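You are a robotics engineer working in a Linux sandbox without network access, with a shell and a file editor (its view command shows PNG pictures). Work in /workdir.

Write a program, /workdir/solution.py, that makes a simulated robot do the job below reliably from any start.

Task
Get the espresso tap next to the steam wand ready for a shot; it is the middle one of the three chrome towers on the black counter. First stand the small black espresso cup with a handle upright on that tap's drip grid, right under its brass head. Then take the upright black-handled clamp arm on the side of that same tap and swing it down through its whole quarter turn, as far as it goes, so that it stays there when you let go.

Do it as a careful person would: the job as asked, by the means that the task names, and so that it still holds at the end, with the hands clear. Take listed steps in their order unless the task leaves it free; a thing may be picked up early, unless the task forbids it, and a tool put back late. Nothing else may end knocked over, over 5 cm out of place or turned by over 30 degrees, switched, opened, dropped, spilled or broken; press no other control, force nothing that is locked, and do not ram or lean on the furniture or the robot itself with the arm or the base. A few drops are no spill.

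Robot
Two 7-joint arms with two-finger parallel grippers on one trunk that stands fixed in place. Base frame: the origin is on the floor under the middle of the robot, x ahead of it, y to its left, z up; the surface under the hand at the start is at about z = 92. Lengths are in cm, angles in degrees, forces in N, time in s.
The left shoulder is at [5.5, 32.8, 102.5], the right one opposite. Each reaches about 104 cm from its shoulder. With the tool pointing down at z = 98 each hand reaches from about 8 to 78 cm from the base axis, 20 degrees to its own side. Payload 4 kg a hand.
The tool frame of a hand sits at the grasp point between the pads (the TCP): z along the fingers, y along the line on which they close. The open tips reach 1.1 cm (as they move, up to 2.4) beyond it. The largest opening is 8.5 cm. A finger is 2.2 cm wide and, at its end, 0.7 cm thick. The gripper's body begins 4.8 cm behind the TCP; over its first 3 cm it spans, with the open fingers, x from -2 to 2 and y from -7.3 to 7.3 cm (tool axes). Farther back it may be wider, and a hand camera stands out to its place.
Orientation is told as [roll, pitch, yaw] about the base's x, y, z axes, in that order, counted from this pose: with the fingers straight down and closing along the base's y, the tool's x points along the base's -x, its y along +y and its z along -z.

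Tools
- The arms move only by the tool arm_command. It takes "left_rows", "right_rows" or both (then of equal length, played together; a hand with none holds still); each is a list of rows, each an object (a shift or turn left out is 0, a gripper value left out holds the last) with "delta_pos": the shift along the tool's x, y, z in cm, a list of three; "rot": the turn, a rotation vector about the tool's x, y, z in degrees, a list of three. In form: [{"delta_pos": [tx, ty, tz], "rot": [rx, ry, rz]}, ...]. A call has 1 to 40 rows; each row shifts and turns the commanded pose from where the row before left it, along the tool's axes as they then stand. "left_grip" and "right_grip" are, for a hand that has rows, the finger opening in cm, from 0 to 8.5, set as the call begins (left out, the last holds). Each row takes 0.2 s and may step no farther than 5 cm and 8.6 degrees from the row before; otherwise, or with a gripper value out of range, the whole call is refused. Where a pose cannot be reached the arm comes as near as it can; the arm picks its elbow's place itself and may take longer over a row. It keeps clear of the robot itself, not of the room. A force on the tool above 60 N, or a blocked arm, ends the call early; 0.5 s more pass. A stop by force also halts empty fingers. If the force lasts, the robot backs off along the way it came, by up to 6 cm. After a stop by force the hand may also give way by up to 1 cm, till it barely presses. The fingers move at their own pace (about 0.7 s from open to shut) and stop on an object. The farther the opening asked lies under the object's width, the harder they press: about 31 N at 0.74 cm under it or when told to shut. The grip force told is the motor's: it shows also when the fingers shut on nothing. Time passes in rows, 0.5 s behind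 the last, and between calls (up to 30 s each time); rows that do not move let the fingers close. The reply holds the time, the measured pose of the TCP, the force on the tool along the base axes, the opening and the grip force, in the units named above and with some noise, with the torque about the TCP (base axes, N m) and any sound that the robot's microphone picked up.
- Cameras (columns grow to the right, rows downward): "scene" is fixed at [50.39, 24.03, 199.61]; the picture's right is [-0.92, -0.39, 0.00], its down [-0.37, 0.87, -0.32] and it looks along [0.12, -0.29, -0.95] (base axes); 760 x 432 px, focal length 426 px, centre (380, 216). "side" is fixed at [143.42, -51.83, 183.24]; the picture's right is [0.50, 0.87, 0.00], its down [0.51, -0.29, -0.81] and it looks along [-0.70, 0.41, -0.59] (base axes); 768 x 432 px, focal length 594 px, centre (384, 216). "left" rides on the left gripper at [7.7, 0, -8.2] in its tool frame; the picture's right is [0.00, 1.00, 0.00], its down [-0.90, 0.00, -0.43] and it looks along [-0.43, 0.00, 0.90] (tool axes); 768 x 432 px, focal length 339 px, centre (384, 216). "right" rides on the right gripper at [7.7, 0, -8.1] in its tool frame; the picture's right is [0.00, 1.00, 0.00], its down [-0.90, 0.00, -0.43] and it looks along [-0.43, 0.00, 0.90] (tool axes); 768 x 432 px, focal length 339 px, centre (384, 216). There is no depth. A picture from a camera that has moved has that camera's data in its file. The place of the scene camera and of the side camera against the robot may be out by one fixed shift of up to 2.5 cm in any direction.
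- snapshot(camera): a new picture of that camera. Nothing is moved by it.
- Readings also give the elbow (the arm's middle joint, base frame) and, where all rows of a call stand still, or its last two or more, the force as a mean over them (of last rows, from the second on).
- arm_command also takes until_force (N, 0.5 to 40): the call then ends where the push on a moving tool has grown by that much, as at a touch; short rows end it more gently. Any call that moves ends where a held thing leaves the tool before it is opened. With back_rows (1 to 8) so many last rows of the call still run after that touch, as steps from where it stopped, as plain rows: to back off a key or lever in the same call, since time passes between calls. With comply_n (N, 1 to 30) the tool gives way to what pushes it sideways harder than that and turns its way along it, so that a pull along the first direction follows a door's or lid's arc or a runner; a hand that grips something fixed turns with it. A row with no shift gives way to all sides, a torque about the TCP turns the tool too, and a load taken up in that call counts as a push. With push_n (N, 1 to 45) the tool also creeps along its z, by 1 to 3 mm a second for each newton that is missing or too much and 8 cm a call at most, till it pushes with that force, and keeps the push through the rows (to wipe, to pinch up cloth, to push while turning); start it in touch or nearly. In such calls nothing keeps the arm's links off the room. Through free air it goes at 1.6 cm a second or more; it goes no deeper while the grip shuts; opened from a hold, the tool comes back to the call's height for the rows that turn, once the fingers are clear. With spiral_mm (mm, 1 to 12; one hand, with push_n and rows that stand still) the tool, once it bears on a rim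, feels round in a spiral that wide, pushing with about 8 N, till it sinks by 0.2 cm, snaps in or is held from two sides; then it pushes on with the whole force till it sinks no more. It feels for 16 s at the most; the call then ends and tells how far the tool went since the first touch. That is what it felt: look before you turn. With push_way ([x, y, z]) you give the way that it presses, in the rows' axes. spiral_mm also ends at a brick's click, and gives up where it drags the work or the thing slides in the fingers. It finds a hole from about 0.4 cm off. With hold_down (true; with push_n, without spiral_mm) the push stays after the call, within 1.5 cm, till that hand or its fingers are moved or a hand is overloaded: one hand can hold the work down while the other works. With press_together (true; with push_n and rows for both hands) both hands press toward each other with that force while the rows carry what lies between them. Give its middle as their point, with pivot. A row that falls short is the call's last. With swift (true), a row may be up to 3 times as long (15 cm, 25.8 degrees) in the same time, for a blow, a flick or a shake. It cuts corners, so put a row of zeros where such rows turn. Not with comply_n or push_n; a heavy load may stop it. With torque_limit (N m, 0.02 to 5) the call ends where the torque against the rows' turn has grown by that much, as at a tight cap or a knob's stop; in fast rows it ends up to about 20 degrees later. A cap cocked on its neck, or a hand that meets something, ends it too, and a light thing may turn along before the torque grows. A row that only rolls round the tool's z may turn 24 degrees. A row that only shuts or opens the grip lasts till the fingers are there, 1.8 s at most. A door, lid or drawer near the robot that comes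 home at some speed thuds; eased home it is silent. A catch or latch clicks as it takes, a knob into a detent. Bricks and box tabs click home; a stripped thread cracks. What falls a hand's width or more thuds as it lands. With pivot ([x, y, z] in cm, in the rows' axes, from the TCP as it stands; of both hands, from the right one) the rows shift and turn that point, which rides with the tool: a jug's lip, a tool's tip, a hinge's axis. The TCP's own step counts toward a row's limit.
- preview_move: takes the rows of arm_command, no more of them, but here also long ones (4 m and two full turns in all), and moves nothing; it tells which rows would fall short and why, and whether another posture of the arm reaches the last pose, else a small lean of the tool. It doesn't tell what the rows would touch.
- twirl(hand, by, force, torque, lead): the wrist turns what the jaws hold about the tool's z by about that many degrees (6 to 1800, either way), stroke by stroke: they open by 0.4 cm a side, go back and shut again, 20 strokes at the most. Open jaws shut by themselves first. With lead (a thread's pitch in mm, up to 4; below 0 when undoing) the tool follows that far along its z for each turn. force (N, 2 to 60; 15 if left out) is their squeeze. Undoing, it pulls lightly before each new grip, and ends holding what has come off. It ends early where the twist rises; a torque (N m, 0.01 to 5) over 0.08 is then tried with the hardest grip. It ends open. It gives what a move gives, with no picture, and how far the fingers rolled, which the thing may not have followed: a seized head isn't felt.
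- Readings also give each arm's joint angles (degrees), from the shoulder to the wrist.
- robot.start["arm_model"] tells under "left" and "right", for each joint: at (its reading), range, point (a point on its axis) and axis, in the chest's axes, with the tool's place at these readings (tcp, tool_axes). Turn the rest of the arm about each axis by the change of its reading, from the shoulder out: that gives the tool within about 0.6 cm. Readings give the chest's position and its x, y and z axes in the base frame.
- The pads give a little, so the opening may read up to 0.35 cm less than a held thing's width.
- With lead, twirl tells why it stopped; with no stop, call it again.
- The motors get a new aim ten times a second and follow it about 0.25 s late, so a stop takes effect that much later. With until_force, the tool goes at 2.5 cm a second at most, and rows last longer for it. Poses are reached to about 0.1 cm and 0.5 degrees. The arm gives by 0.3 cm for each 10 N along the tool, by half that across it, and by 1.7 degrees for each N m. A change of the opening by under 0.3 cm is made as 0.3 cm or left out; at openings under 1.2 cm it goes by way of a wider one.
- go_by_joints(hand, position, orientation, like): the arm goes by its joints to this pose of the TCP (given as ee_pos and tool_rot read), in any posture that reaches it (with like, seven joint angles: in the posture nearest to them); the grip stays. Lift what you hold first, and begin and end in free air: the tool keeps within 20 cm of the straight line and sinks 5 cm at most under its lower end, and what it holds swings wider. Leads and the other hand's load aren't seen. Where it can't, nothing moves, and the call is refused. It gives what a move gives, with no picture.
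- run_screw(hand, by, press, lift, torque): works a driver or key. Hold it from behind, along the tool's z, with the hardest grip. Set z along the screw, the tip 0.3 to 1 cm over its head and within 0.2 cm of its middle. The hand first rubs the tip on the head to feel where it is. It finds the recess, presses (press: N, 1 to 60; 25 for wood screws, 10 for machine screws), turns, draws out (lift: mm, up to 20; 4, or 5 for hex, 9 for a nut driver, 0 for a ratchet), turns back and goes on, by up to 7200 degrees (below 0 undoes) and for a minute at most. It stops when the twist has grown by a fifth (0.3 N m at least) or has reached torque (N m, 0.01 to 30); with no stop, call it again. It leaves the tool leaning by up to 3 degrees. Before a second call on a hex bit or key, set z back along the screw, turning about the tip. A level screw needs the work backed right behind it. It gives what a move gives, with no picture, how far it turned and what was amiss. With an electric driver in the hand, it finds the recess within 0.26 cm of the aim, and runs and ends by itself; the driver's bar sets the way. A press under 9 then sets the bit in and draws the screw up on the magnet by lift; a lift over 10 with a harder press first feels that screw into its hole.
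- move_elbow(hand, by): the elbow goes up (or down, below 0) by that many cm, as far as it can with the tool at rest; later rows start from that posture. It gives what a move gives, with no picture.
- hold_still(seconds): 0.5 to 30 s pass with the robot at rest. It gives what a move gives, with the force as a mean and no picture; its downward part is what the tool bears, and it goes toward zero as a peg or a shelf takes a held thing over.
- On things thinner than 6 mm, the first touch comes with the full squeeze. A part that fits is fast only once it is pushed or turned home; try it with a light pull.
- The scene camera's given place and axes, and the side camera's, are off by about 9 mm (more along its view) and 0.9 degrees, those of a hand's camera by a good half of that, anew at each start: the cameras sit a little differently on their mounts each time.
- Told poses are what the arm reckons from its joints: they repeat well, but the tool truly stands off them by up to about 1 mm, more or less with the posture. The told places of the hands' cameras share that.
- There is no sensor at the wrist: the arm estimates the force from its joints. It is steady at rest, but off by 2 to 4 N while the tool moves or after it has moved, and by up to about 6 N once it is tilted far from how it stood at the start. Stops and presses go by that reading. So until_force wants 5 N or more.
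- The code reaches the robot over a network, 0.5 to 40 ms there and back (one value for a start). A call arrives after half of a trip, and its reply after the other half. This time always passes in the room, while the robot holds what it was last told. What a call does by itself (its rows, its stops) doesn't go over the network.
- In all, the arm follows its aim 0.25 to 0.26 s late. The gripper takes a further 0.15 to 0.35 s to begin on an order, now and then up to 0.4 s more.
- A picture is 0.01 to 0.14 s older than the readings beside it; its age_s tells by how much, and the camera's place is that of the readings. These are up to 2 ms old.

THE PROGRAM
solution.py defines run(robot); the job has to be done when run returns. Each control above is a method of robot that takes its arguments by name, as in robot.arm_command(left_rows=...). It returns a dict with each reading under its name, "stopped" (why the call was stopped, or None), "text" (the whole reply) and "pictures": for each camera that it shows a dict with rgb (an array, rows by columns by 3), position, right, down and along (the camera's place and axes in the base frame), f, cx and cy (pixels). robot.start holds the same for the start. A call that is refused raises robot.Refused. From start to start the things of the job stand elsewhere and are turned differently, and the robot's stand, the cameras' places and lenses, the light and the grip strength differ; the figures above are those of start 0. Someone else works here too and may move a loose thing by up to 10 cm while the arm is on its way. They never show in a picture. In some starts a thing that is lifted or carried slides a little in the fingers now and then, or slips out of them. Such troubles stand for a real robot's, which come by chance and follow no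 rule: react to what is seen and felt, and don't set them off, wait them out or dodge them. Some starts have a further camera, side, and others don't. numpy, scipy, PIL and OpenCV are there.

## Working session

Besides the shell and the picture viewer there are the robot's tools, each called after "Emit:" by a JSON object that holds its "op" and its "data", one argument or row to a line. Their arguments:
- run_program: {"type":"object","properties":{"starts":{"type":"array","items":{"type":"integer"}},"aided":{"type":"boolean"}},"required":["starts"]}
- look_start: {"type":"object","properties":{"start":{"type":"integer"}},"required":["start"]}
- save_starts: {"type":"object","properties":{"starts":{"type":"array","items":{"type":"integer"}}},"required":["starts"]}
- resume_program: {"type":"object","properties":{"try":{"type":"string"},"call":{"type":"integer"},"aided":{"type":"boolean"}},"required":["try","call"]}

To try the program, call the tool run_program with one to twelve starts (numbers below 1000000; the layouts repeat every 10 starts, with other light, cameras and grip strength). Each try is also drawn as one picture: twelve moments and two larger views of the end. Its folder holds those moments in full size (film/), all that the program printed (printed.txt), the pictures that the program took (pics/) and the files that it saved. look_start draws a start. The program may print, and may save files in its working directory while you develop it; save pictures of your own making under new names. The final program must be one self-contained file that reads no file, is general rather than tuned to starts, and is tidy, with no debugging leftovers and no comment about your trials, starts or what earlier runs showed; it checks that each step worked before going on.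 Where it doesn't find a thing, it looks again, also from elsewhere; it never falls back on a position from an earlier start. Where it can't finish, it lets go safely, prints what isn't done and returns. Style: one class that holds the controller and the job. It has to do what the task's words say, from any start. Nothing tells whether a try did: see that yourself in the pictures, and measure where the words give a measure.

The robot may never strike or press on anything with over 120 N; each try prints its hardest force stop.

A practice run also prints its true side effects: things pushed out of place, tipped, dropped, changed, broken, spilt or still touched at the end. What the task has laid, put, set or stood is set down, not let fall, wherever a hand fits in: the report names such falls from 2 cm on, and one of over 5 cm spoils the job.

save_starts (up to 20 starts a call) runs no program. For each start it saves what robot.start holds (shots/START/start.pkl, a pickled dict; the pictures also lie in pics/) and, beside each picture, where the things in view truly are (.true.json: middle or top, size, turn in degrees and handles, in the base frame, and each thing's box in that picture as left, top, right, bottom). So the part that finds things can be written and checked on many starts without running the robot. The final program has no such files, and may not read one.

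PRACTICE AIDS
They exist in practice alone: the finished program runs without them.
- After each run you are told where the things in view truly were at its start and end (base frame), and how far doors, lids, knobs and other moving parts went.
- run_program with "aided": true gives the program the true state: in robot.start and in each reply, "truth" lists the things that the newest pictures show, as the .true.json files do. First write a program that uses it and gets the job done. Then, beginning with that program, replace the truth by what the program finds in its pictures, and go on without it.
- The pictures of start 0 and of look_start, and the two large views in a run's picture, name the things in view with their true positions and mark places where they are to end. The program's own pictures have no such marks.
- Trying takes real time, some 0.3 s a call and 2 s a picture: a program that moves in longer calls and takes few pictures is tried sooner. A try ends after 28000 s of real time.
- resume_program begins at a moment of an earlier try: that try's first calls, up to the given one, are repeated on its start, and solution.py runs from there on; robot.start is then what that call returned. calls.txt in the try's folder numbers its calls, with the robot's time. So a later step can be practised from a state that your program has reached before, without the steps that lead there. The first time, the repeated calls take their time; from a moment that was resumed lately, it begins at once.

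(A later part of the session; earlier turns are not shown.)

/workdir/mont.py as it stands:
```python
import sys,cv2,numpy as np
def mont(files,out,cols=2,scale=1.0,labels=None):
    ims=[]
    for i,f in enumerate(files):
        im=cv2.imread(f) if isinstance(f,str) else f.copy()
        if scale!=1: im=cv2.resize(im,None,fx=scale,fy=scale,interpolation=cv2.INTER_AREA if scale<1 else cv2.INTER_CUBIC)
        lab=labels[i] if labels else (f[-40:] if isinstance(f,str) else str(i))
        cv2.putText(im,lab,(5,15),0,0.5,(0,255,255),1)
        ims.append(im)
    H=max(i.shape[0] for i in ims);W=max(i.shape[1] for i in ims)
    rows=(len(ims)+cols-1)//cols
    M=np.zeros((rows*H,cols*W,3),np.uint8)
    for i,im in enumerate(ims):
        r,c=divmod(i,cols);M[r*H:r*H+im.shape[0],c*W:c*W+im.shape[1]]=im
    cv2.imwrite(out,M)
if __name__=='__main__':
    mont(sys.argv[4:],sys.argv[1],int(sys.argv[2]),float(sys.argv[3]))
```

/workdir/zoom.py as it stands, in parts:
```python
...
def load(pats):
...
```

Emit:
{"op": "run_program", "data": {
  "starts": [10,11,16,17],
  "aided": true
}}

```text
start 10: the program ran to its end; ended at 120 s after 57 calls; force stops 0; side effects: none; picture: runs/009_start10/film.png
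truly, at the start (base frame, cm): espresso cup middle [73.1, 28.4, 95.1], turned -107.0 degrees; right espresso tap drip tray top [73.0, -8.5, 92.3], turned -90.0 degrees; right espresso tap clamp lever middle [74.6, -14.7, 119.4], turned to 0.0 degrees (shut 0.0, open 85.0); portafilter middle [46.2, 45.0, 93.6], turned -90.0 degrees; hand tamper middle [64.4, 45.5, 96.5], turned 90.0 degrees; left espresso tap paddle middle [69.1, 23.5, 122.1], turned to 0.0 degrees (shut 0.0, open 50.0); milk jug middle [61.5, -52.8, 97.0], turned -140.0 degrees; left espresso tap volume dial middle [67.2, 35.5, 93.9], turned to 60.0 degrees (shut 0.0, open 120.0); steam tower stop at dial middle [67.2, -40.0, 93.9], turned to 60.0 degrees (shut 0.0, open 120.0); steam wand middle [73.0, -28.0, 120.5], slid to 0.0 (shut 0.0, open 9.8); left espresso tap shower head middle [73.0, 23.5, 113.4], slid to 0.0 (shut 0.0, open 2.7); left espresso tap clamp lever middle [74.6, 17.3, 119.4], turned to 0.0 degrees (shut 0.0, open 85.0); right espresso tap paddle middle [69.1, -8.5, 122.1], turned to 0.0 degrees (shut 0.0, open 50.0); portafilter middle [66.8, -8.5, 106.1], turned -90.0 degrees; right espresso tap shower head middle [73.0, -8.5, 113.4], slid to 0.0 (shut 0.0, open 2.7)
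truly, at the end (base frame, cm): espresso cup middle [72.7, -9.4, 95.1], turned -115.0 degrees; right espresso tap drip tray top [73.0, -8.5, 92.3], turned -90.0 degrees; right espresso tap clamp lever middle [71.1, -14.7, 117.4], turned to 84.5 degrees (shut 0.0, open 85.0); right espresso tap paddle middle [69.1, -8.5, 122.1], turned to 0.0 degrees (shut 0.0, open 50.0); steam wand middle [73.0, -28.0, 120.5], slid to 0.0 (shut 0.0, open 9.8); right espresso tap shower head middle [73.0, -8.5, 110.7], slid to 2.7 (shut 0.0, open 2.7); portafilter middle [66.8, -8.5, 106.1], turned -90.0 degrees; portafilter middle [46.2, 45.0, 93.6], turned -90.0 degrees; steam tower valve middle [86.6, -30.0, 121.0], turned to 0.0 degrees (shut 0.0, open 45.0); steam tower stop at dial middle [67.2, -40.0, 93.9], turned to 60.0 degrees (shut 0.0, open 120.0); right espresso tap volume dial middle [67.2, 3.5, 93.9], turned to 60.0 degrees (shut 0.0, open 120.0); hand tamper middle [64.4, 45.5, 96.5], turned 90.0 degrees; left espresso tap paddle middle [69.1, 23.5, 122.1], turned to 0.0 degrees (shut 0.0, open 50.0); left espresso tap volume dial middle [67.2, 35.5, 93.9], turned to 60.0 degrees (shut 0.0, open 120.0); left espresso tap shower head middle [73.0, 23.5, 113.4], slid to 0.0 (shut 0.0, open 2.7); milk jug middle [61.5, -52.8, 97.0], turned -140.0 degrees
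truly, parts that move: right espresso tap clamp lever turns from 0 (shut) to 85 (open) degrees: 0 at the start, 0 to 85 on the way, 84.5 at the end; left espresso tap paddle turns from 0 (shut) to 50 (open) degrees: 0 at the start, 0 to 0 on the way, 0 at the end; left espresso tap volume dial turns from 0 (shut) to 120 (open) degrees: 60 at the start, 60 to 60 on the way, 60 at the end; steam tower stop at dial turns from 0 (shut) to 120 (open) degrees: 60 at the start, 60 to 60 on the way, 60 at the end; steam wand slides from 0 (shut) to 98 (open) mm: 0 at the start, 0 to 0 on the way, 0 at the end; left espresso tap shower head slides from 0 (shut) to 27 (open) mm: 0 at the start, 0 to 0 on the way, 0 at the end; left espresso tap clamp lever turns from 0 (shut) to 85 (open) degrees: 0 at the start, 0 to 0 on the way, 0 at the end; right espresso tap paddle turns from 0 (shut) to 50 (open) degrees: 0 at the start, 0 to 0 on the way, 0 at the end
Done: the cup stands under the head and the clamp arm is down.

start 11: the program ran to its end; ended at 196 s after 96 calls; force stops 0; side effects: bar cup small tipped; picture: runs/009_start11/film.png
truly, at the start (base frame, cm): espresso cup middle [72.9, 58.7, 95.1], turned -142.0 degrees; right espresso tap drip tray top [73.0, 21.5, 92.3], turned -90.0 degrees; right espresso tap clamp lever middle [74.6, 15.3, 119.4], turned to 0.0 degrees (shut 0.0, open 85.0); steam wand cloth middle [60.5, -41.6, 92.5], its own corners [[67.6, -33.8, 92.3], [67.2, -34.0, 92.9], [67.1, -49.1, 92.8], [67.4, -48.9, 92.3]], 57% lying open; milk jug middle [61.5, -22.8, 97.0], turned -140.0 degrees; portafilter middle [41.5, 75.0, 93.6], turned -90.0 degrees; espresso grinder double dose key middle [45.6, 88.5,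 111.5], slid to -0.0 (shut 0.0, open 0.4); espresso grinder single dose key middle [45.6, 95.5, 111.5], slid to -0.0 (shut 0.0, open 0.4); steam tower stop at dial middle [67.2, -10.0, 93.9], turned to 60.0 degrees (shut 0.0, open 120.0); saucer middle [76.0, -31.0, 95.5], turned 101.0 degrees; saucer middle [76.0, -31.0, 94.9], turned 65.0 degrees; saucer middle [76.0, -31.0, 94.2], turned 92.0 degrees; saucer middle [76.0, -31.0, 93.6], turned 111.0 degrees; hand tamper middle [59.7, 75.5, 96.5], turned 90.0 degrees; saucer middle [76.0, -31.0, 93.0], turned 67.0 degrees; espresso grinder hopper gate middle [54.1, 92.0, 124.0], slid to 0.0 (shut 0.0, open 3.0)
truly, at the end (base frame, cm): espresso cup middle [72.7, 21.0, 96.1], turned -142.0 degrees; right espresso tap drip tray top [73.0, 21.5, 92.3], turned -90.0 degrees; right espresso tap clamp lever middle [74.6, 15.3, 119.4], turned to 0.0 degrees (shut 0.0, open 85.0); portafilter middle [66.8, 21.5, 106.1], turned -90.0 degrees; right espresso tap volume dial middle [67.2, 33.5, 93.9], turned to 60.0 degrees (shut 0.0, open 120.0); right espresso tap shower head middle [73.0, 21.5, 113.4], slid to 0.0 (shut 0.0, open 2.7); right espresso tap paddle middle [69.1, 21.5, 122.1], turned to 0.0 degrees (shut 0.0, open 50.0); steam wand cloth middle [60.5, -41.6, 92.5], its own corners [[67.6, -33.8, 92.3], [67.2, -34.0, 92.9], [67.1, -49.1, 92.8], [67.4, -48.9, 92.3]], 57% lying open; milk jug middle [61.5, -22.8, 97.0], turned -140.0 degrees; steam wand middle [73.0, 2.0, 120.5], slid to 0.0 (shut 0.0, open 9.8); steam tower stop at dial middle [67.2, -10.0, 93.9], turned to 60.0 degrees (shut 0.0, open 120.0); left espresso tap clamp lever middle [74.6, 47.3, 119.4], turned to 0.0 degrees (shut 0.0, open 85.0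); saucer middle [76.0, -31.0, 95.5], turned 101.0 degrees; saucer middle [76.0, -31.0, 94.9], turned 65.0 degrees; saucer middle [76.0, -31.0, 94.2], turned 92.0 degrees; saucer middle [76.0, -31.0, 93.6], turned 111.0 degrees
truly, parts that move: right espresso tap clamp lever turns from 0 (shut) to 85 (open) degrees: 0 at the start, 0 to 0 on the way, 0 at the end; espresso grinder double dose key slides from 0 (shut) to 4 (open) mm: -0 at the start, -0 to -0 on the way, -0 at the end; espresso grinder single dose key slides from 0 (shut) to 4 (open) mm: -0 at the start, -0 to -0 on the way, -0 at the end; steam tower stop at dial turns from 0 (shut) to 120 (open) degrees: 60 at the start, 60 to 60 on the way, 60 at the end; espresso grinder hopper gate slides from 0 (shut) to 30 (open) mm: 0 at the start, 0 to 0 on the way, 0 at the end; knock drawer slides from 0 (shut) to 312 (open) mm: 0 at the start, 0 to 0 on the way, 0 at the end; left espresso tap volume dial turns from 0 (shut) to 120 (open) degrees: 60 at the start, 60 to 60 on the way, 60 at the end; left espresso tap paddle turns from 0 (shut) to 50 (open) degrees: 0 at the start, 0 to 0 on the way, 0 at the end
Not done: the cup is not under the head and the clamp arm is not down, because the cup was not found standing upright.

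start 16: the program ran to its end; ended at 158 s after 74 calls; force stops 0; side effects: none; picture: runs/009_start16/film.png
truly, at the start (base frame, cm): espresso cup middle [67.9, 60.4, 95.1], turned 115.0 degrees; right espresso tap drip tray top [73.0, 31.5, 92.3], turned -90.0 degrees; right espresso tap clamp lever middle [74.6, 25.3, 119.4], turned to 0.0 degrees (shut 0.0, open 85.0); steam wand cloth middle [60.5, -31.6, 92.5], its own corners [[67.6, -23.8, 92.3], [67.2, -24.0, 92.9], [67.1, -39.1, 92.8], [67.4, -38.9, 92.3]], 57% lying open; milk jug middle [61.5, -12.8, 97.0], turned -140.0 degrees; espresso grinder double dose key middle [45.6, 98.5, 111.5], slid to -0.0 (shut 0.0, open 0.4); saucer middle [76.0, -21.0, 95.5], turned 101.0 degrees; saucer middle [76.0, -21.0, 94.9], turned 65.0 degrees; saucer middle [76.0, -21.0, 94.2], turned 92.0 degrees
truly, at the end (base frame, cm): espresso cup middle [72.9, 32.4, 95.1], turned 111.0 degrees; right espresso tap drip tray top [73.0, 31.5, 92.3], turned -90.0 degrees; right espresso tap clamp lever middle [71.1, 25.3, 117.4], turned to 85.0 degrees (shut 0.0, open 85.0); right espresso tap paddle middle [69.1, 31.5, 122.1], turned to 0.0 degrees (shut 0.0, open 50.0); steam wand middle [73.0, 12.0, 120.5], slid to 0.0 (shut 0.0, open 9.8); right espresso tap shower head middle [73.0, 31.5, 110.7], slid to 2.72 (shut 0.0, open 2.7); portafilter middle [66.8, 31.5, 106.1], turned -90.0 degrees; steam wand cloth middle [60.5, -31.6, 92.5], its own corners [[67.6, -23.8, 92.3], [67.2, -24.0, 92.9], [67.1, -39.1, 92.8], [67.4, -38.9, 92.3]], 57% lying open; steam tower valve middle [86.6, 10.0, 121.0], turned to 0.0 degrees (shut 0.0, open 45.0); steam tower stop at dial middle [67.2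, 0.0, 93.9], turned to 60.0 degrees (shut 0.0, open 120.0); right espresso tap volume dial middle [67.2, 43.5, 93.9], turned to 60.0 degrees (shut 0.0, open 120.0); milk jug middle [61.5, -12.8, 97.0], turned -140.0 degrees; left espresso tap clamp lever middle [74.6, 57.3, 119.4], turned to 0.0 degrees (shut 0.0, open 85.0); left espresso tap paddle middle [69.1, 63.5, 122.1], turned to 0.0 degrees (shut 0.0, open 50.0); top bar tool drawer middle [48.5, 16.0, 73.9], slid to 0.0 (shut 0.0, open 40.6); saucer middle [76.0, -21.0, 95.5], turned 101.0 degrees
truly, parts that move: right espresso tap clamp lever turns from 0 (shut) to 85 (open) degrees: 0 at the start, 0 to 85 on the way, 85 at the end; espresso grinder double dose key slides from 0 (shut) to 4 (open) mm: -0 at the start, -0 to -0 on the way, -0 at the end; espresso grinder single dose key slides from 0 (shut) to 4 (open) mm: -0 at the start, -0 to -0 on the way, -0 at the end; left espresso tap paddle turns from 0 (shut) to 50 (open) degrees: 0 at the start, 0 to 0 on the way, 0 at the end; left espresso tap volume dial turns from 0 (shut) to 120 (open) degrees: 60 at the start, 60 to 60 on the way, 60 at the end; left espresso tap shower head slides from 0 (shut) to 27 (open) mm: 0 at the start, 0 to 0 on the way, 0 at the end; left espresso tap clamp lever turns from 0 (shut) to 85 (open) degrees: 0 at the start, 0 to 0 on the way, 0 at the end; knock drawer slides from 0 (shut) to 312 (open) mm: 0 at the start, 0 to 0 on the way, 0 at the end
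Done: the cup stands under the head and the clamp arm is down.

start 17: the program ran to its end; ended at 160 s after 76 calls; force stops 0; side effects: none; picture: runs/009_start17/film.png
truly, at the start (base frame, cm): espresso cup middle [75.1, 63.8, 95.1], turned 97.0 degrees; right espresso tap drip tray top [73.0, 31.5, 92.3], turned -90.0 degrees; right espresso tap clamp lever middle [74.6, 25.3, 119.4], turned to 0.0 degrees (shut 0.0, open 85.0); steam wand cloth middle [60.5, -31.6, 92.5], its own corners [[67.6, -23.8, 92.3], [67.2, -24.0, 92.9], [67.1, -39.1, 92.8], [67.4, -38.9, 92.3]], 57% lying open; portafilter middle [33.9, 85.0, 93.6], turned -90.0 degrees; milk jug middle [61.5, -12.8, 97.0], turned -140.0 degrees; hand tamper middle [52.1, 85.5, 96.5], turned 90.0 degrees; espresso grinder double dose key middle [45.6, 98.5, 111.5], slid to -0.0 (shut 0.0, open 0.4); saucer middle [76.0, -21.0, 95.5], turned 101.0 degrees; saucer middle [76.0, -21.0, 94.9], turned 65.0 degrees; saucer middle [76.0, -21.0, 94.2], turned 92.0 degrees
truly, at the end (base frame, cm): espresso cup middle [73.0, 32.6, 95.1], turned 97.0 degrees; right espresso tap drip tray top [73.0, 31.5, 92.3], turned -90.0 degrees; right espresso tap clamp lever middle [71.1, 25.3, 117.4], turned to 84.5 degrees (shut 0.0, open 85.0); right espresso tap paddle middle [69.1, 31.5, 122.1], turned to 0.0 degrees (shut 0.0, open 50.0); steam wand middle [73.0, 12.0, 120.5], slid to 0.0 (shut 0.0, open 9.8); right espresso tap shower head middle [73.0, 31.5, 110.7], slid to 2.7 (shut 0.0, open 2.7); portafilter middle [66.8, 31.5, 106.1], turned -90.0 degrees; steam wand cloth middle [60.5, -31.6, 92.5], its own corners [[67.6, -23.8, 92.3], [67.2, -24.0, 92.9], [67.1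, -39.1, 92.8], [67.4, -38.9, 92.3]], 57% lying open; steam tower valve middle [86.6, 10.0, 121.0], turned to 0.0 degrees (shut 0.0, open 45.0); steam tower stop at dial middle [67.2, 0.0, 93.9], turned to 60.0 degrees (shut 0.0, open 120.0); right espresso tap volume dial middle [67.2, 43.5, 93.9], turned to 60.0 degrees (shut 0.0, open 120.0); milk jug middle [61.5, -12.8, 97.0], turned -140.0 degrees; left espresso tap clamp lever middle [74.6, 57.3, 119.4], turned to 0.0 degrees (shut 0.0, open 85.0); saucer middle [76.0, -21.0, 95.5], turned 101.0 degrees; left espresso tap paddle middle [69.1, 63.5, 122.1], turned to 0.0 degrees (shut 0.0, open 50.0); top bar tool drawer middle [48.5, 16.0, 73.9], slid to 0.0 (shut 0.0, open 40.6)
truly, parts that move: right espresso tap clamp lever turns from 0 (shut) to 85 (open) degrees: 0 at the start, 0 to 85 on the way, 84.5 at the end; espresso grinder double dose key slides from 0 (shut) to 4 (open) mm: -0 at the start, -0 to -0 on the way, -0 at the end; left espresso tap paddle turns from 0 (shut) to 50 (open) degrees: 0 at the start, 0 to 0 on the way, 0 at the end; espresso grinder hopper gate slides from 0 (shut) to 30 (open) mm: 0 at the start, 0 to 0 on the way, 0 at the end; left espresso tap shower head slides from 0 (shut) to 27 (open) mm: 0 at the start, 0 to 0 on the way, 0 at the end; left espresso tap volume dial turns from 0 (shut) to 120 (open) degrees: 60 at the start, 60 to 60 on the way, 60 at the end; left espresso tap clamp lever turns from 0 (shut) to 85 (open) degrees: 0 at the start, 0 to 0 on the way, 0 at the end; right espresso tap paddle turns from 0 (shut) to 50 (open) degrees: 0 at the start, 0 to 0 on the way, 0 at the end
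Done: the cup stands under the head and the clamp arm is down.
```

```bash
cd /workdir; grep -v "go_by" runs/009_start11/log.txt | cut -c1-210 | head -60; ls runs/009_start11/pics | grep png | tr '\n' ' '
```

```text
>> find_bar None t=0 cpu=0.4 
>> view_from False t=0 cpu=0.0 
>> travel True t=16 cpu=0.1 
>> view_from True t=16 cpu=0.1 
look left ok 22 bar [72.85 21.15 92.27 -0.18] mount [ 0.   -0.14 -0.1   0.5  -0.02  0.03]
CUP True (array([ 0.65, 37.92]), -141.0, 0.2) [([72.9, 58.7, 95.1], -142.0, 0)]
>> travel True t=34 cpu=0.2 
>> view_from True t=34 cpu=0.2 
look left ok 14 bar [72.92 21.43 92.27 -0.13] mount [-0.21 -0.11 -0.14  0.57 -0.2   0.09]
CUP False (array([ 0.65, 37.92]), -141.0, 0.2) [([72.9, 58.7, 95.1], -142.0, 0)]
>> survey None t=35 cpu=1.4 
>> travel True t=55 cpu=0.3 
>> view_from True t=55 cpu=0.3 
look left ok 6 bar [72.96 21.45 92.27  0.01] mount [-0.13 -0.1  -0.13  0.51 -0.28  0.05]
CUP True (array([ 0.63, 37.86]), -141.0, 1.2) [([72.9, 58.7, 95.1], -142.0, 0)]
>> locate_cup None t=56 cpu=0.4 
>> plan_cup {'yaw': 20, 'depth': 0.7} t=56 cpu=0.6 
>> travel True t=61 cpu=0.0 
look left ok NOMARKS bar [72.96 21.45 92.27  0.01] mount [-0.13 -0.1  -0.13  0.51 -0.28  0.05]
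CUP True (array([ 0.79, 37.93]), -141.0, 1.7) [([72.9, 58.7, 95.1], -142.0, 0)]
  65.5 arm_c l 14 [67.06, 56.94, 98.25] F[-1.9, 0.9, 0.1] o8.53 g0.0 q[-50, 50, -38, 124, -2, -68, 29]   
look left ok NOMARKS bar [72.96 21.45 92.27  0.01] mount [-0.13 -0.1  -0.13  0.51 -0.28  0.05]
CUP True (array([ 0.92, 37.92]), -141.0, 1.9) [([72.9, 58.7, 95.1], -142.0, 0)]
  70.1 arm_c l 14 [73.27, 59.18, 96.81] F[-0.8, 2.8, 0.1] o8.53 g0.0 q[-47, 55, -37, 112, -1, -61, 30]   
look left ok NOMARKS bar [72.96 21.45 92.27  0.01] mount [-0.13 -0.1  -0.13  0.51 -0.28  0.05]
CUP False (array([ 0.92, 37.92]), -141.0, 1.9) [([72.9, 58.7, 95.1], -142.0, 0)]
>> take_cup False t=71 cpu=0.4 
  74.6 arm_c l 14 [62.1, 55.16, 102.21] F[-0.4, 0.7, 1.2] o8.53 g0.0 q[-54, 42, -42, 133, -4, -69, 28]   
>> set_down None t=75 cpu=0.0 
look left ok NOMARKS bar [72.96 21.45 92.27  0.01] mount [-0.13 -0.1  -0.13  0.51 -0.28  0.05]
CUP True (array([ 0.79, 37.89]), -141.0, 2.4) [([72.9, 58.7, 95.1], -142.0, 0)]
>> plan_cup {'yaw': 20, 'depth': 0.7} t=76 cpu=0.6 
>> travel True t=77 cpu=0.0 
look left ok NOMARKS bar [72.96 21.45 92.27  0.01] mount [-0.13 -0.1  -0.13  0.51 -0.28  0.05]
CUP True (array([ 0.77, 37.91]), -141.0, 2.9) [([72.9, 58.7, 95.1], -142.0, 0)]
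  81.7 arm_c l 14 [67.0, 56.83, 98.34] F[-3.0, 0.0, -0.5] o8.53 g0.1 q[-51, 51, -40, 124, -3, -69, 31]   
look left ok NOMARKS bar [72.96 21.45 92.27  0.01] mount [-0.13 -0.1  -0.13  0.51 -0.28  0.05]
CUP True (array([ 0.81, 37.93]), -141.0, 3.2) [([72.9, 58.7, 95.1], -142.0, 0)]
  86.3 arm_c l 14 [73.12, 59.15, 96.78] F[-1.3, 1.1, 1.7] o8.53 g0.1 q[-48, 56, -39, 112, -2, -61, 32]   
look left ok NOMARKS bar [72.96 21.45 92.27  0.01] mount [-0.13 -0.1  -0.13  0.51 -0.28  0.05]
CUP True (array([ 0.87, 37.9 ]), -141.0, 1.3) [([72.9, 58.7, 95.1], -142.0, 0)]
  89.4 arm_c l 4 [73.08, 59.16, 96.85] F[-1.4, 1.2, 1.9] o6.36 g25.6 q[-48, 56, -39, 112, -2, -61, 32]   
>> take_cup True t=89 cpu=0.4 
  91.1 arm_c l 4 [73.27, 59.14, 98.13] F[-0.1, 1.6, -0.4] o6.36 g26.4 q[-48, 54, -39, 112, -3, -60, 32]   
  98.3 arm_c l 33 [57.27, 55.14, 98.01] F[-0.5, -0.1, 0.1] o5.61 g24.8 q[-57, 50, -40, 142, 3, -82, 30]   
  104.5 arm_c l 28 [57.36, 28.69, 98.29] F[-0.5, 2.8, 0.4] o5.48 g22.2 q[-61, 54, -48, 134, 54, -47, 18]   
  111.9 arm_c l 34 [72.36, 21.94, 98.24] F[-3.3, 4.5, 4.2] o4.91 g19.2 q[-40, 58, -49, 111, 45, -39, 15]   
>> carry_cup None t=112 cpu=0.5 
  113.8 arm_c l 4 [72.36, 21.91, 98.18] F[-2.0, 3.8, 0.7] o8.53 g0.0 q[-40, 58, -49, 111, 44, -39, 15]   
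  117.2 arm_c l 14 [62.63, 28.67, 103.48] F[-0.3, 3.7, -1.4] o8.53 g0.0 q[-61, 50, -56, 124, 56, -37, 6]   
>> set_down None t=117 cpu=0.0 
look left ok 7 bar [72.95 21.49 92.28 -0.02] mount [-0.19 -0.09 -0.09  0.54 -0.21  0.02]
CUP False (array([ 0.21, -0.08]), 0.0, 0.0) [([72.7, 21.0, 96.1], -142.0, 83)]
>> travel False t=118 cpu=0.2 
>> travel False t=118 cpu=0.4 
>> travel False t=118 cpu=0.4 
>> travel False t=118 cpu=0.4 
>> view_from False t=118 cpu=1.4 
>> travel False t=118 cpu=0.5 
>> travel False t=118 cpu=0.5 
000_left.png 000_right.png 000_scene.png 000_side.png 011_left.png 022_left.png 034_left.png 039_left.png 043_left.png 047_left.png 050_left.png 054_left.png 058_left.png 061_left.png 075_left.png 084_left.png 089_left.png 094_left.png 097_left.png 104_left.png 108_left.png 115_left.png 119_left.png 122_left.png 
```

```bash
cd /workdir; P=runs/009_start11/pics; python3 mont.py v/a.png 2 1.0 $P/022_left.png $P/047_left.png $P/058_left.png $P/061_left.png $P/075_left.png $P/084_left.png; for s in 10 16 17; do echo $s; grep -v "go_by" runs/009_start$s/log.txt | sed -n '/take_cup True/,/set_down/p' | cut -c1-150; done
```

```text
10
>> take_cup True t=38 cpu=0.5 
  38.8 arm_c r 2 [73.21, 29.2, 97.32] F[0.5, 1.6, -2.7] o6.23 g23.8 q[44, 62, 0, 69, -6, -31, 4]   
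  46.5 arm_c r 36 [57.66, 20.68, 98.33] F[1.5, 1.4, -2.4] o6.23 g24.0 q[49, 46, -1, 108, -11, -56, 5]   
  52.0 arm_c r 25 [57.92, -15.73, 98.09] F[1.1, 1.9, -1.2] o6.23 g23.9 q[8, 41, 13, 140, 37, -87, -6]   
  59.4 arm_c r 34 [72.8, -8.81, 97.87] F[1.6, 1.6, -0.6] o6.23 g24.0 q[15, 46, 10, 112, 31, -64, -18]   
look right ok NOMARKS bar [73.45 -8.35 92.27  0.47] mount [-0.32  0.25 -0.86 -0.46  0.31  0.02]
>> held_cup None t=60 cpu=0.1 
>> carry_cup None t=60 cpu=0.3 
  63.8 arm_c r 16 [72.85, -8.84, 96.84] F[1.5, 1.4, 1.1] o6.23 g23.3 q[15, 48, 10, 111, 31, -65, -18]  STOP stopped in row 14 (right hand): the force 
  65.5 arm_c r 4 [72.85, -8.84, 96.85] F[1.2, 1.4, 1.1] o8.51 g0.1 q[15, 48, 10, 111, 31, -65, -18]   
  68.9 arm_c r 14 [63.2, -15.74, 102.22] F[1.6, 0.6, -0.7] o8.51 g0.0 q[8, 34, 12, 130, 40, -72, -16]   
>> set_down None t=69 cpu=0.0 
16
>> take_cup True t=72 cpu=0.6 
  73.8 arm_c l 4 [67.65, 59.74, 98.12] F[-2.5, -1.3, -2.4] o6.12 g30.4 q[-52, 55, -3, 84, 90, -75, -42]   
  78.9 arm_c l 23 [57.22, 63.61, 98.22] F[-0.8, -2.0, -0.5] o6.12 g30.4 q[-62, 52, 0, 91, 97, -84, -37]   
  83.1 arm_c l 18 [57.43, 38.6, 98.25] F[-3.0, -0.3, -1.0] o6.12 g30.8 q[-48, 43, -9, 125, 79, -72, -11]   
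  90.2 arm_c l 33 [72.32, 32.0, 97.94] F[-2.2, -3.2, -0.7] o6.12 g30.6 q[-31, 48, -14, 107, 65, -59, -18]   
look left ok 5 bar [72.92 31.56 92.36  0.06] mount [-0.05  0.29  0.31  0.31 -0.28  0.09]
>> held_cup None t=91 cpu=0.1 
>> carry_cup None t=91 cpu=0.3 
  94.6 arm_c l 15 [72.33, 32.0, 96.85] F[-1.4, -3.2, 0.6] o6.12 g30.2 q[-32, 50, -14, 107, 66, -60, -17]  STOP stopped in row 14 (left hand): the forc
  96.3 arm_c l 4 [72.33, 32.01, 96.86] F[-1.4, -3.2, 0.3] o8.53 g0.0 q[-32, 50, -14, 107, 66, -60, -17]   
  99.6 arm_c l 14 [62.6, 38.8, 102.28] F[-1.0, -1.4, 1.5] o8.53 g0.1 q[-45, 39, -12, 116, 79, -67, -24]   
>> set_down None t=100 cpu=0.0 
17
>> take_cup True t=81 cpu=0.5 
  82.3 arm_c l 2 [74.41, 61.96, 97.62] F[0.9, 2.3, 1.5] o6.36 g34.7 q[-6, 49, 4, 101, -43, -56, 17]   
  90.9 arm_c l 40 [57.26, 51.68, 98.22] F[0.8, 0.6, 0.5] o6.36 g35.2 q[5, 40, 0, 135, -51, -78, 4]   
  91.6 arm_c l 1 [56.9, 51.4, 98.23] F[1.0, 1.4, 0.7] o6.36 g34.2 q[6, 40, 0, 136, -51, -79, 3]   
  96.3 arm_c l 21 [56.98, 21.52, 98.05] F[0.7, 1.2, 0.7] o6.36 g35.0 q[39, 48, -14, 107, -92, -93, 25]   
  104.0 arm_c l 36 [72.22, 30.61, 98.35] F[0.5, 0.9, 0.9] o6.36 g34.6 q[23, 52, -8, 94, -78, -78, 36]   
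look left ok 6 bar [72.92 31.47 92.41 -0.04] mount [ 0.    0.25  1.28  0.   -0.45  0.3 ]
>> held_cup None t=105 cpu=0.1 
>> carry_cup None t=105 cpu=0.3 
  108.9 arm_c l 19 [72.3, 30.68, 97.07] F[1.3, 1.4, 2.9] o6.36 g34.7 q[23, 53, -8, 94, -77, -78, 34]  STOP stopped in row 16 (left hand): the force on
  110.7 arm_c l 4 [72.3, 30.69, 97.07] F[1.0, 1.1, 2.8] o8.52 g0.1 q[23, 53, -8, 94, -77, -78, 34]   
  114.0 arm_c l 14 [63.84, 22.22, 102.39] F[2.1, 2.0, 1.5] o8.52 g0.0 q[34, 46, -12, 98, -88, -88, 37]   
>> set_down None t=114 cpu=0.0 
```

View /workdir/v/a.png

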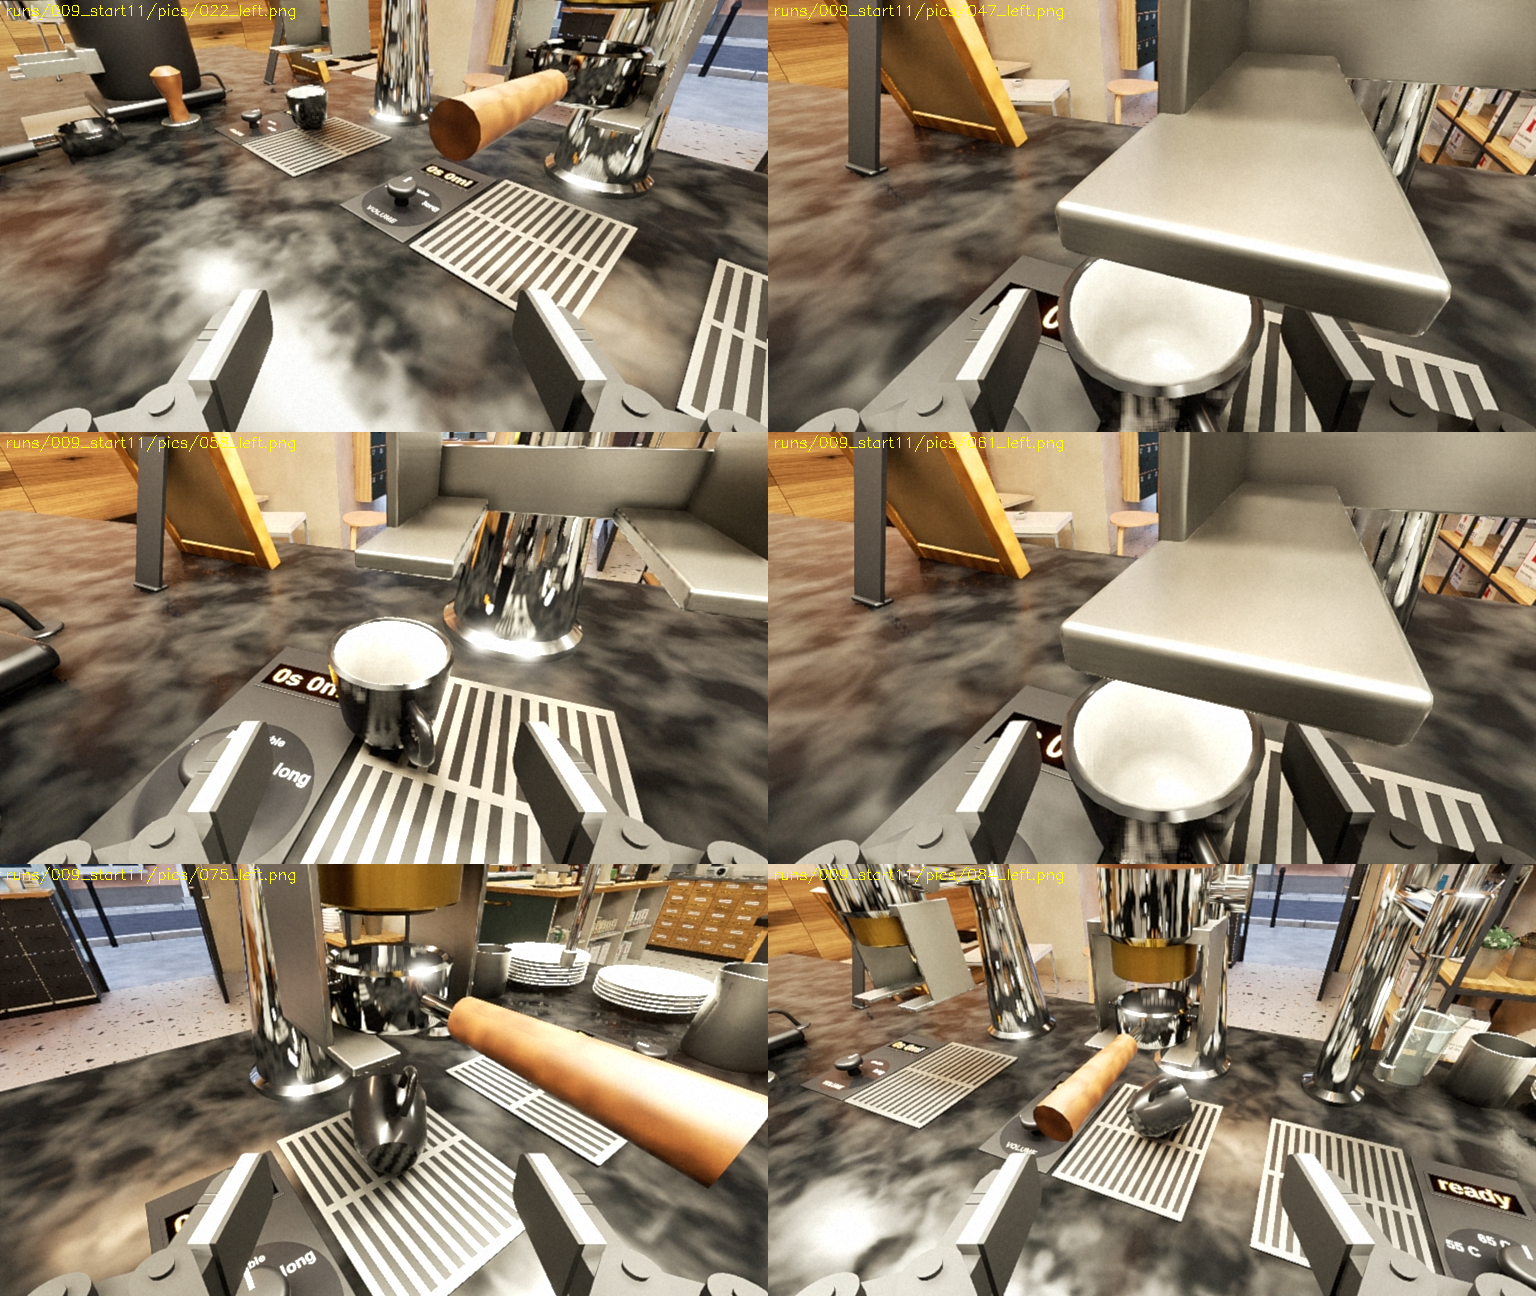

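```bash
cd /workdir; grep -n "" runs/009_start11/calls.txt | sed -n 40,52p | cut -d: -f2 | tr '\n' ';'; cat > solution.py <<'E'
import numpy as np
from scipy.spatial.transform import Rotation as R
DOWN=np.diag([-1.,1,-1])
def run(robot):
    r=robot.start
    A=R.from_euler('xyz',r['left_tool_rot'],degrees=True).as_matrix()@DOWN
    d=(np.array([57.27,55.14,98.1])-r['left_ee_pos'])@A/33
    for i in range(8):
        s=robot.snapshot(camera='left')
        print(r['time'],r['left_ee_pos'],r['left_opening'],r['left_finger_force'],r['left_wrist_force'],[(t['centre'],t['yaw'],t['tilt'],t['foot_top_z']) for t in s['truth'] if 'espresso cup'==t['name']],r['stopped'])
        r=robot.arm_command(left_rows=[{'delta_pos':d.tolist()}]*4,until_force=10)
E
```

```text
40 78.2 s hold_still;41 78.2 s snapshot;42 81.7 s arm_command;43 82.8 s hold_still;44 82.8 s snapshot;45 86.3 s arm_command;46 87.3 s hold_still;47 87.3 s snapshot;48 89.4 s arm_command;49 91.1 s arm_command;50 98.3 s arm_command;51 104.5 s arm_command;52 111.9 s arm_command;
```

Emit:
{"op": "resume_program", "data": {
  "try": "009_start11",
  "call": 49,
  "aided": true
}}

```text
start 11: the program ran to its end; ended at 102 s after 16 calls; force stops 0; side effects: bar cup small is still touched; picture: runs/010_start11/film.png
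truly, at the start (base frame, cm): espresso cup middle [72.9, 58.7, 95.1], turned -142.0 degrees; right espresso tap drip tray top [73.0, 21.5, 92.3], turned -90.0 degrees; right espresso tap clamp lever middle [74.6, 15.3, 119.4], turned to 0.0 degrees (shut 0.0, open 85.0); steam wand cloth middle [60.5, -41.6, 92.5], its own corners [[67.6, -33.8, 92.3], [67.2, -34.0, 92.9], [67.1, -49.1, 92.8], [67.4, -48.9, 92.3]], 57% lying open; milk jug middle [61.5, -22.8, 97.0], turned -140.0 degrees; portafilter middle [41.5, 75.0, 93.6], turned -90.0 degrees; espresso grinder double dose key middle [45.6, 88.5, 111.5], slid to -0.0 (shut 0.0, open 0.4); espresso grinder single dose key middle [45.6, 95.5, 111.5], slid to -0.0 (shut 0.0, open 0.4); steam tower stop at dial middle [67.2, -10.0, 93.9], turned to 60.0 degrees (shut 0.0, open 120.0); saucer middle [76.0, -31.0, 95.5], turned 101.0 degrees; saucer middle [76.0, -31.0, 94.9], turned 65.0 degrees; saucer middle [76.0, -31.0, 94.2], turned 92.0 degrees; saucer middle [76.0, -31.0, 93.6], turned 111.0 degrees; hand tamper middle [59.7, 75.5, 96.5], turned 90.0 degrees; saucer middle [76.0, -31.0, 93.0], turned 67.0 degrees; espresso grinder hopper gate middle [54.1, 92.0, 124.0], slid to 0.0 (shut 0.0, open 3.0)
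truly, at the end (base frame, cm): espresso cup middle [59.5, 54.9, 95.0], turned -125.0 degrees; right espresso tap drip tray top [73.0, 21.5, 92.3], turned -90.0 degrees; right espresso tap clamp lever middle [74.6, 15.3, 119.4], turned to 0.0 degrees (shut 0.0, open 85.0); left espresso tap volume dial middle [67.2, 65.5, 93.9], turned to 60.0 degrees (shut 0.0, open 120.0); hand tamper middle [59.7, 75.5, 96.5], turned 90.0 degrees; left espresso tap shower head middle [73.0, 53.5, 113.4], slid to 0.0 (shut 0.0, open 2.7); portafilter middle [41.5, 75.0, 93.6], turned -90.0 degrees; right espresso tap volume dial middle [67.2, 33.5, 93.9], turned to 60.0 degrees (shut 0.0, open 120.0); left espresso tap paddle middle [69.1, 53.5, 122.1], turned to 0.0 degrees (shut 0.0, open 50.0); left espresso tap clamp lever middle [74.6, 47.3, 119.4], turned to 0.0 degrees (shut 0.0, open 85.0); steam wand cloth middle [60.5, -41.6, 92.5], its own corners [[67.6, -33.8, 92.3], [67.2, -34.0, 92.9], [67.1, -49.1, 92.8], [67.4, -48.9, 92.3]], 57% lying open; milk jug middle [61.5, -22.8, 97.0], turned -140.0 degrees; portafilter middle [66.8, 21.5, 106.1], turned -90.0 degrees; espresso grinder double dose key middle [45.6, 88.5, 111.5], slid to -0.0 (shut 0.0, open 0.4); right espresso tap shower head middle [73.0, 21.5, 113.4], slid to 0.0 (shut 0.0, open 2.7); steam tower stop at dial middle [67.2, -10.0, 93.9], turned to 60.0 degrees (shut 0.0, open 120.0)
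truly, parts that move: right espresso tap clamp lever turns from 0 (shut) to 85 (open) degrees: 0 at the start, 0 to 0 on the way, 0 at the end; espresso grinder double dose key slides from 0 (shut) to 4 (open) mm: -0 at the start, -0 to -0 on the way, -0 at the end; espresso grinder single dose key slides from 0 (shut) to 4 (open) mm: -0 at the start, -0 to -0 on the way, -0 at the end; steam tower stop at dial turns from 0 (shut) to 120 (open) degrees: 60 at the start, 60 to 60 on the way, 60 at the end; espresso grinder hopper gate slides from 0 (shut) to 30 (open) mm: 0 at the start, 0 to 0 on the way, 0 at the end; knock drawer slides from 0 (shut) to 312 (open) mm: 0 at the start, 0 to 0 on the way, 0 at the end; left espresso tap volume dial turns from 0 (shut) to 120 (open) degrees: 60 at the start, 60 to 60 on the way, 60 at the end; left espresso tap paddle turns from 0 (shut) to 50 (open) degrees: 0 at the start, 0 to 0 on the way, 0 at the end
91.1 [73.26, 59.13, 98.14] 6.36 25.8 [-0.1, 1.6, -0.4] [([73.1, 58.7, 96.4], -142.0, 0, [93.6, 99.2])] None
92.5 [71.34, 58.61, 98.07] 6.36 25.3 [-0.8, 1.7, -0.8] [([71.2, 58.2, 96.3], -142.0, 0, [93.5, 99.1])] None
93.9 [69.39, 58.16, 98.13] 6.36 26.3 [0.6, -0.1, 0.0] [([69.2, 57.7, 96.3], -142.0, 0, [93.5, 99.1])] None
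95.3 [67.44, 57.65, 98.09] 6.36 25.5 [-0.8, 0.0, -0.3] [([67.2, 57.2, 96.3], -142.0, 0, [93.5, 99.1])] None
96.7 [65.45, 57.14, 98.12] 6.32 25.9 [-0.9, 0.6, 1.3] [([66.2, 56.9, 95.1], -139.0, 0, [92.3, 97.8])] None
98.1 [63.58, 56.69, 98.13] 6.32 25.9 [-0.2, 0.9, 1.3] [([64.3, 56.5, 95.1], -139.0, 0, [92.3, 97.8])] None
99.5 [61.6, 56.13, 98.14] 6.32 25.8 [-0.5, 1.2, 2.2] [([62.3, 55.9, 95.1], -139.0, 0, [92.3, 97.8])] None
100.9 [59.72, 55.71, 98.15] 6.09 26.3 [-0.9, 0.6, 0.1] [([61.3, 55.3, 95.0], -125.0, 10, [91.4, 98.5])] None
```

```bash
cd /workdir; python3 - <<'E'
import pickle,cv2,numpy as np,glob
from mont import mont
ims=[];labs=[]
for s in (10,16,17):
    V=pickle.load(open(f'runs/009_start{s}/views.pkl','rb'))
    k=[i for i,v in enumerate(V) if v['holding']][0]
    for i in (k-1,k): ims.append(cv2.cvtColor(V[i]['cam'].grey[150:,200:570],cv2.COLOR_GRAY2BGR));labs.append(f'{s}:{i}')
for f in sorted(glob.glob('runs/010_start11/pics/*left.png'))[-6:]:
    ims.append(cv2.imread(f)[150:,200:570]);labs.append(f[-12:])
mont(ims,'v/a.png',4,labels=labs)
E
```

```text
(no output)
```

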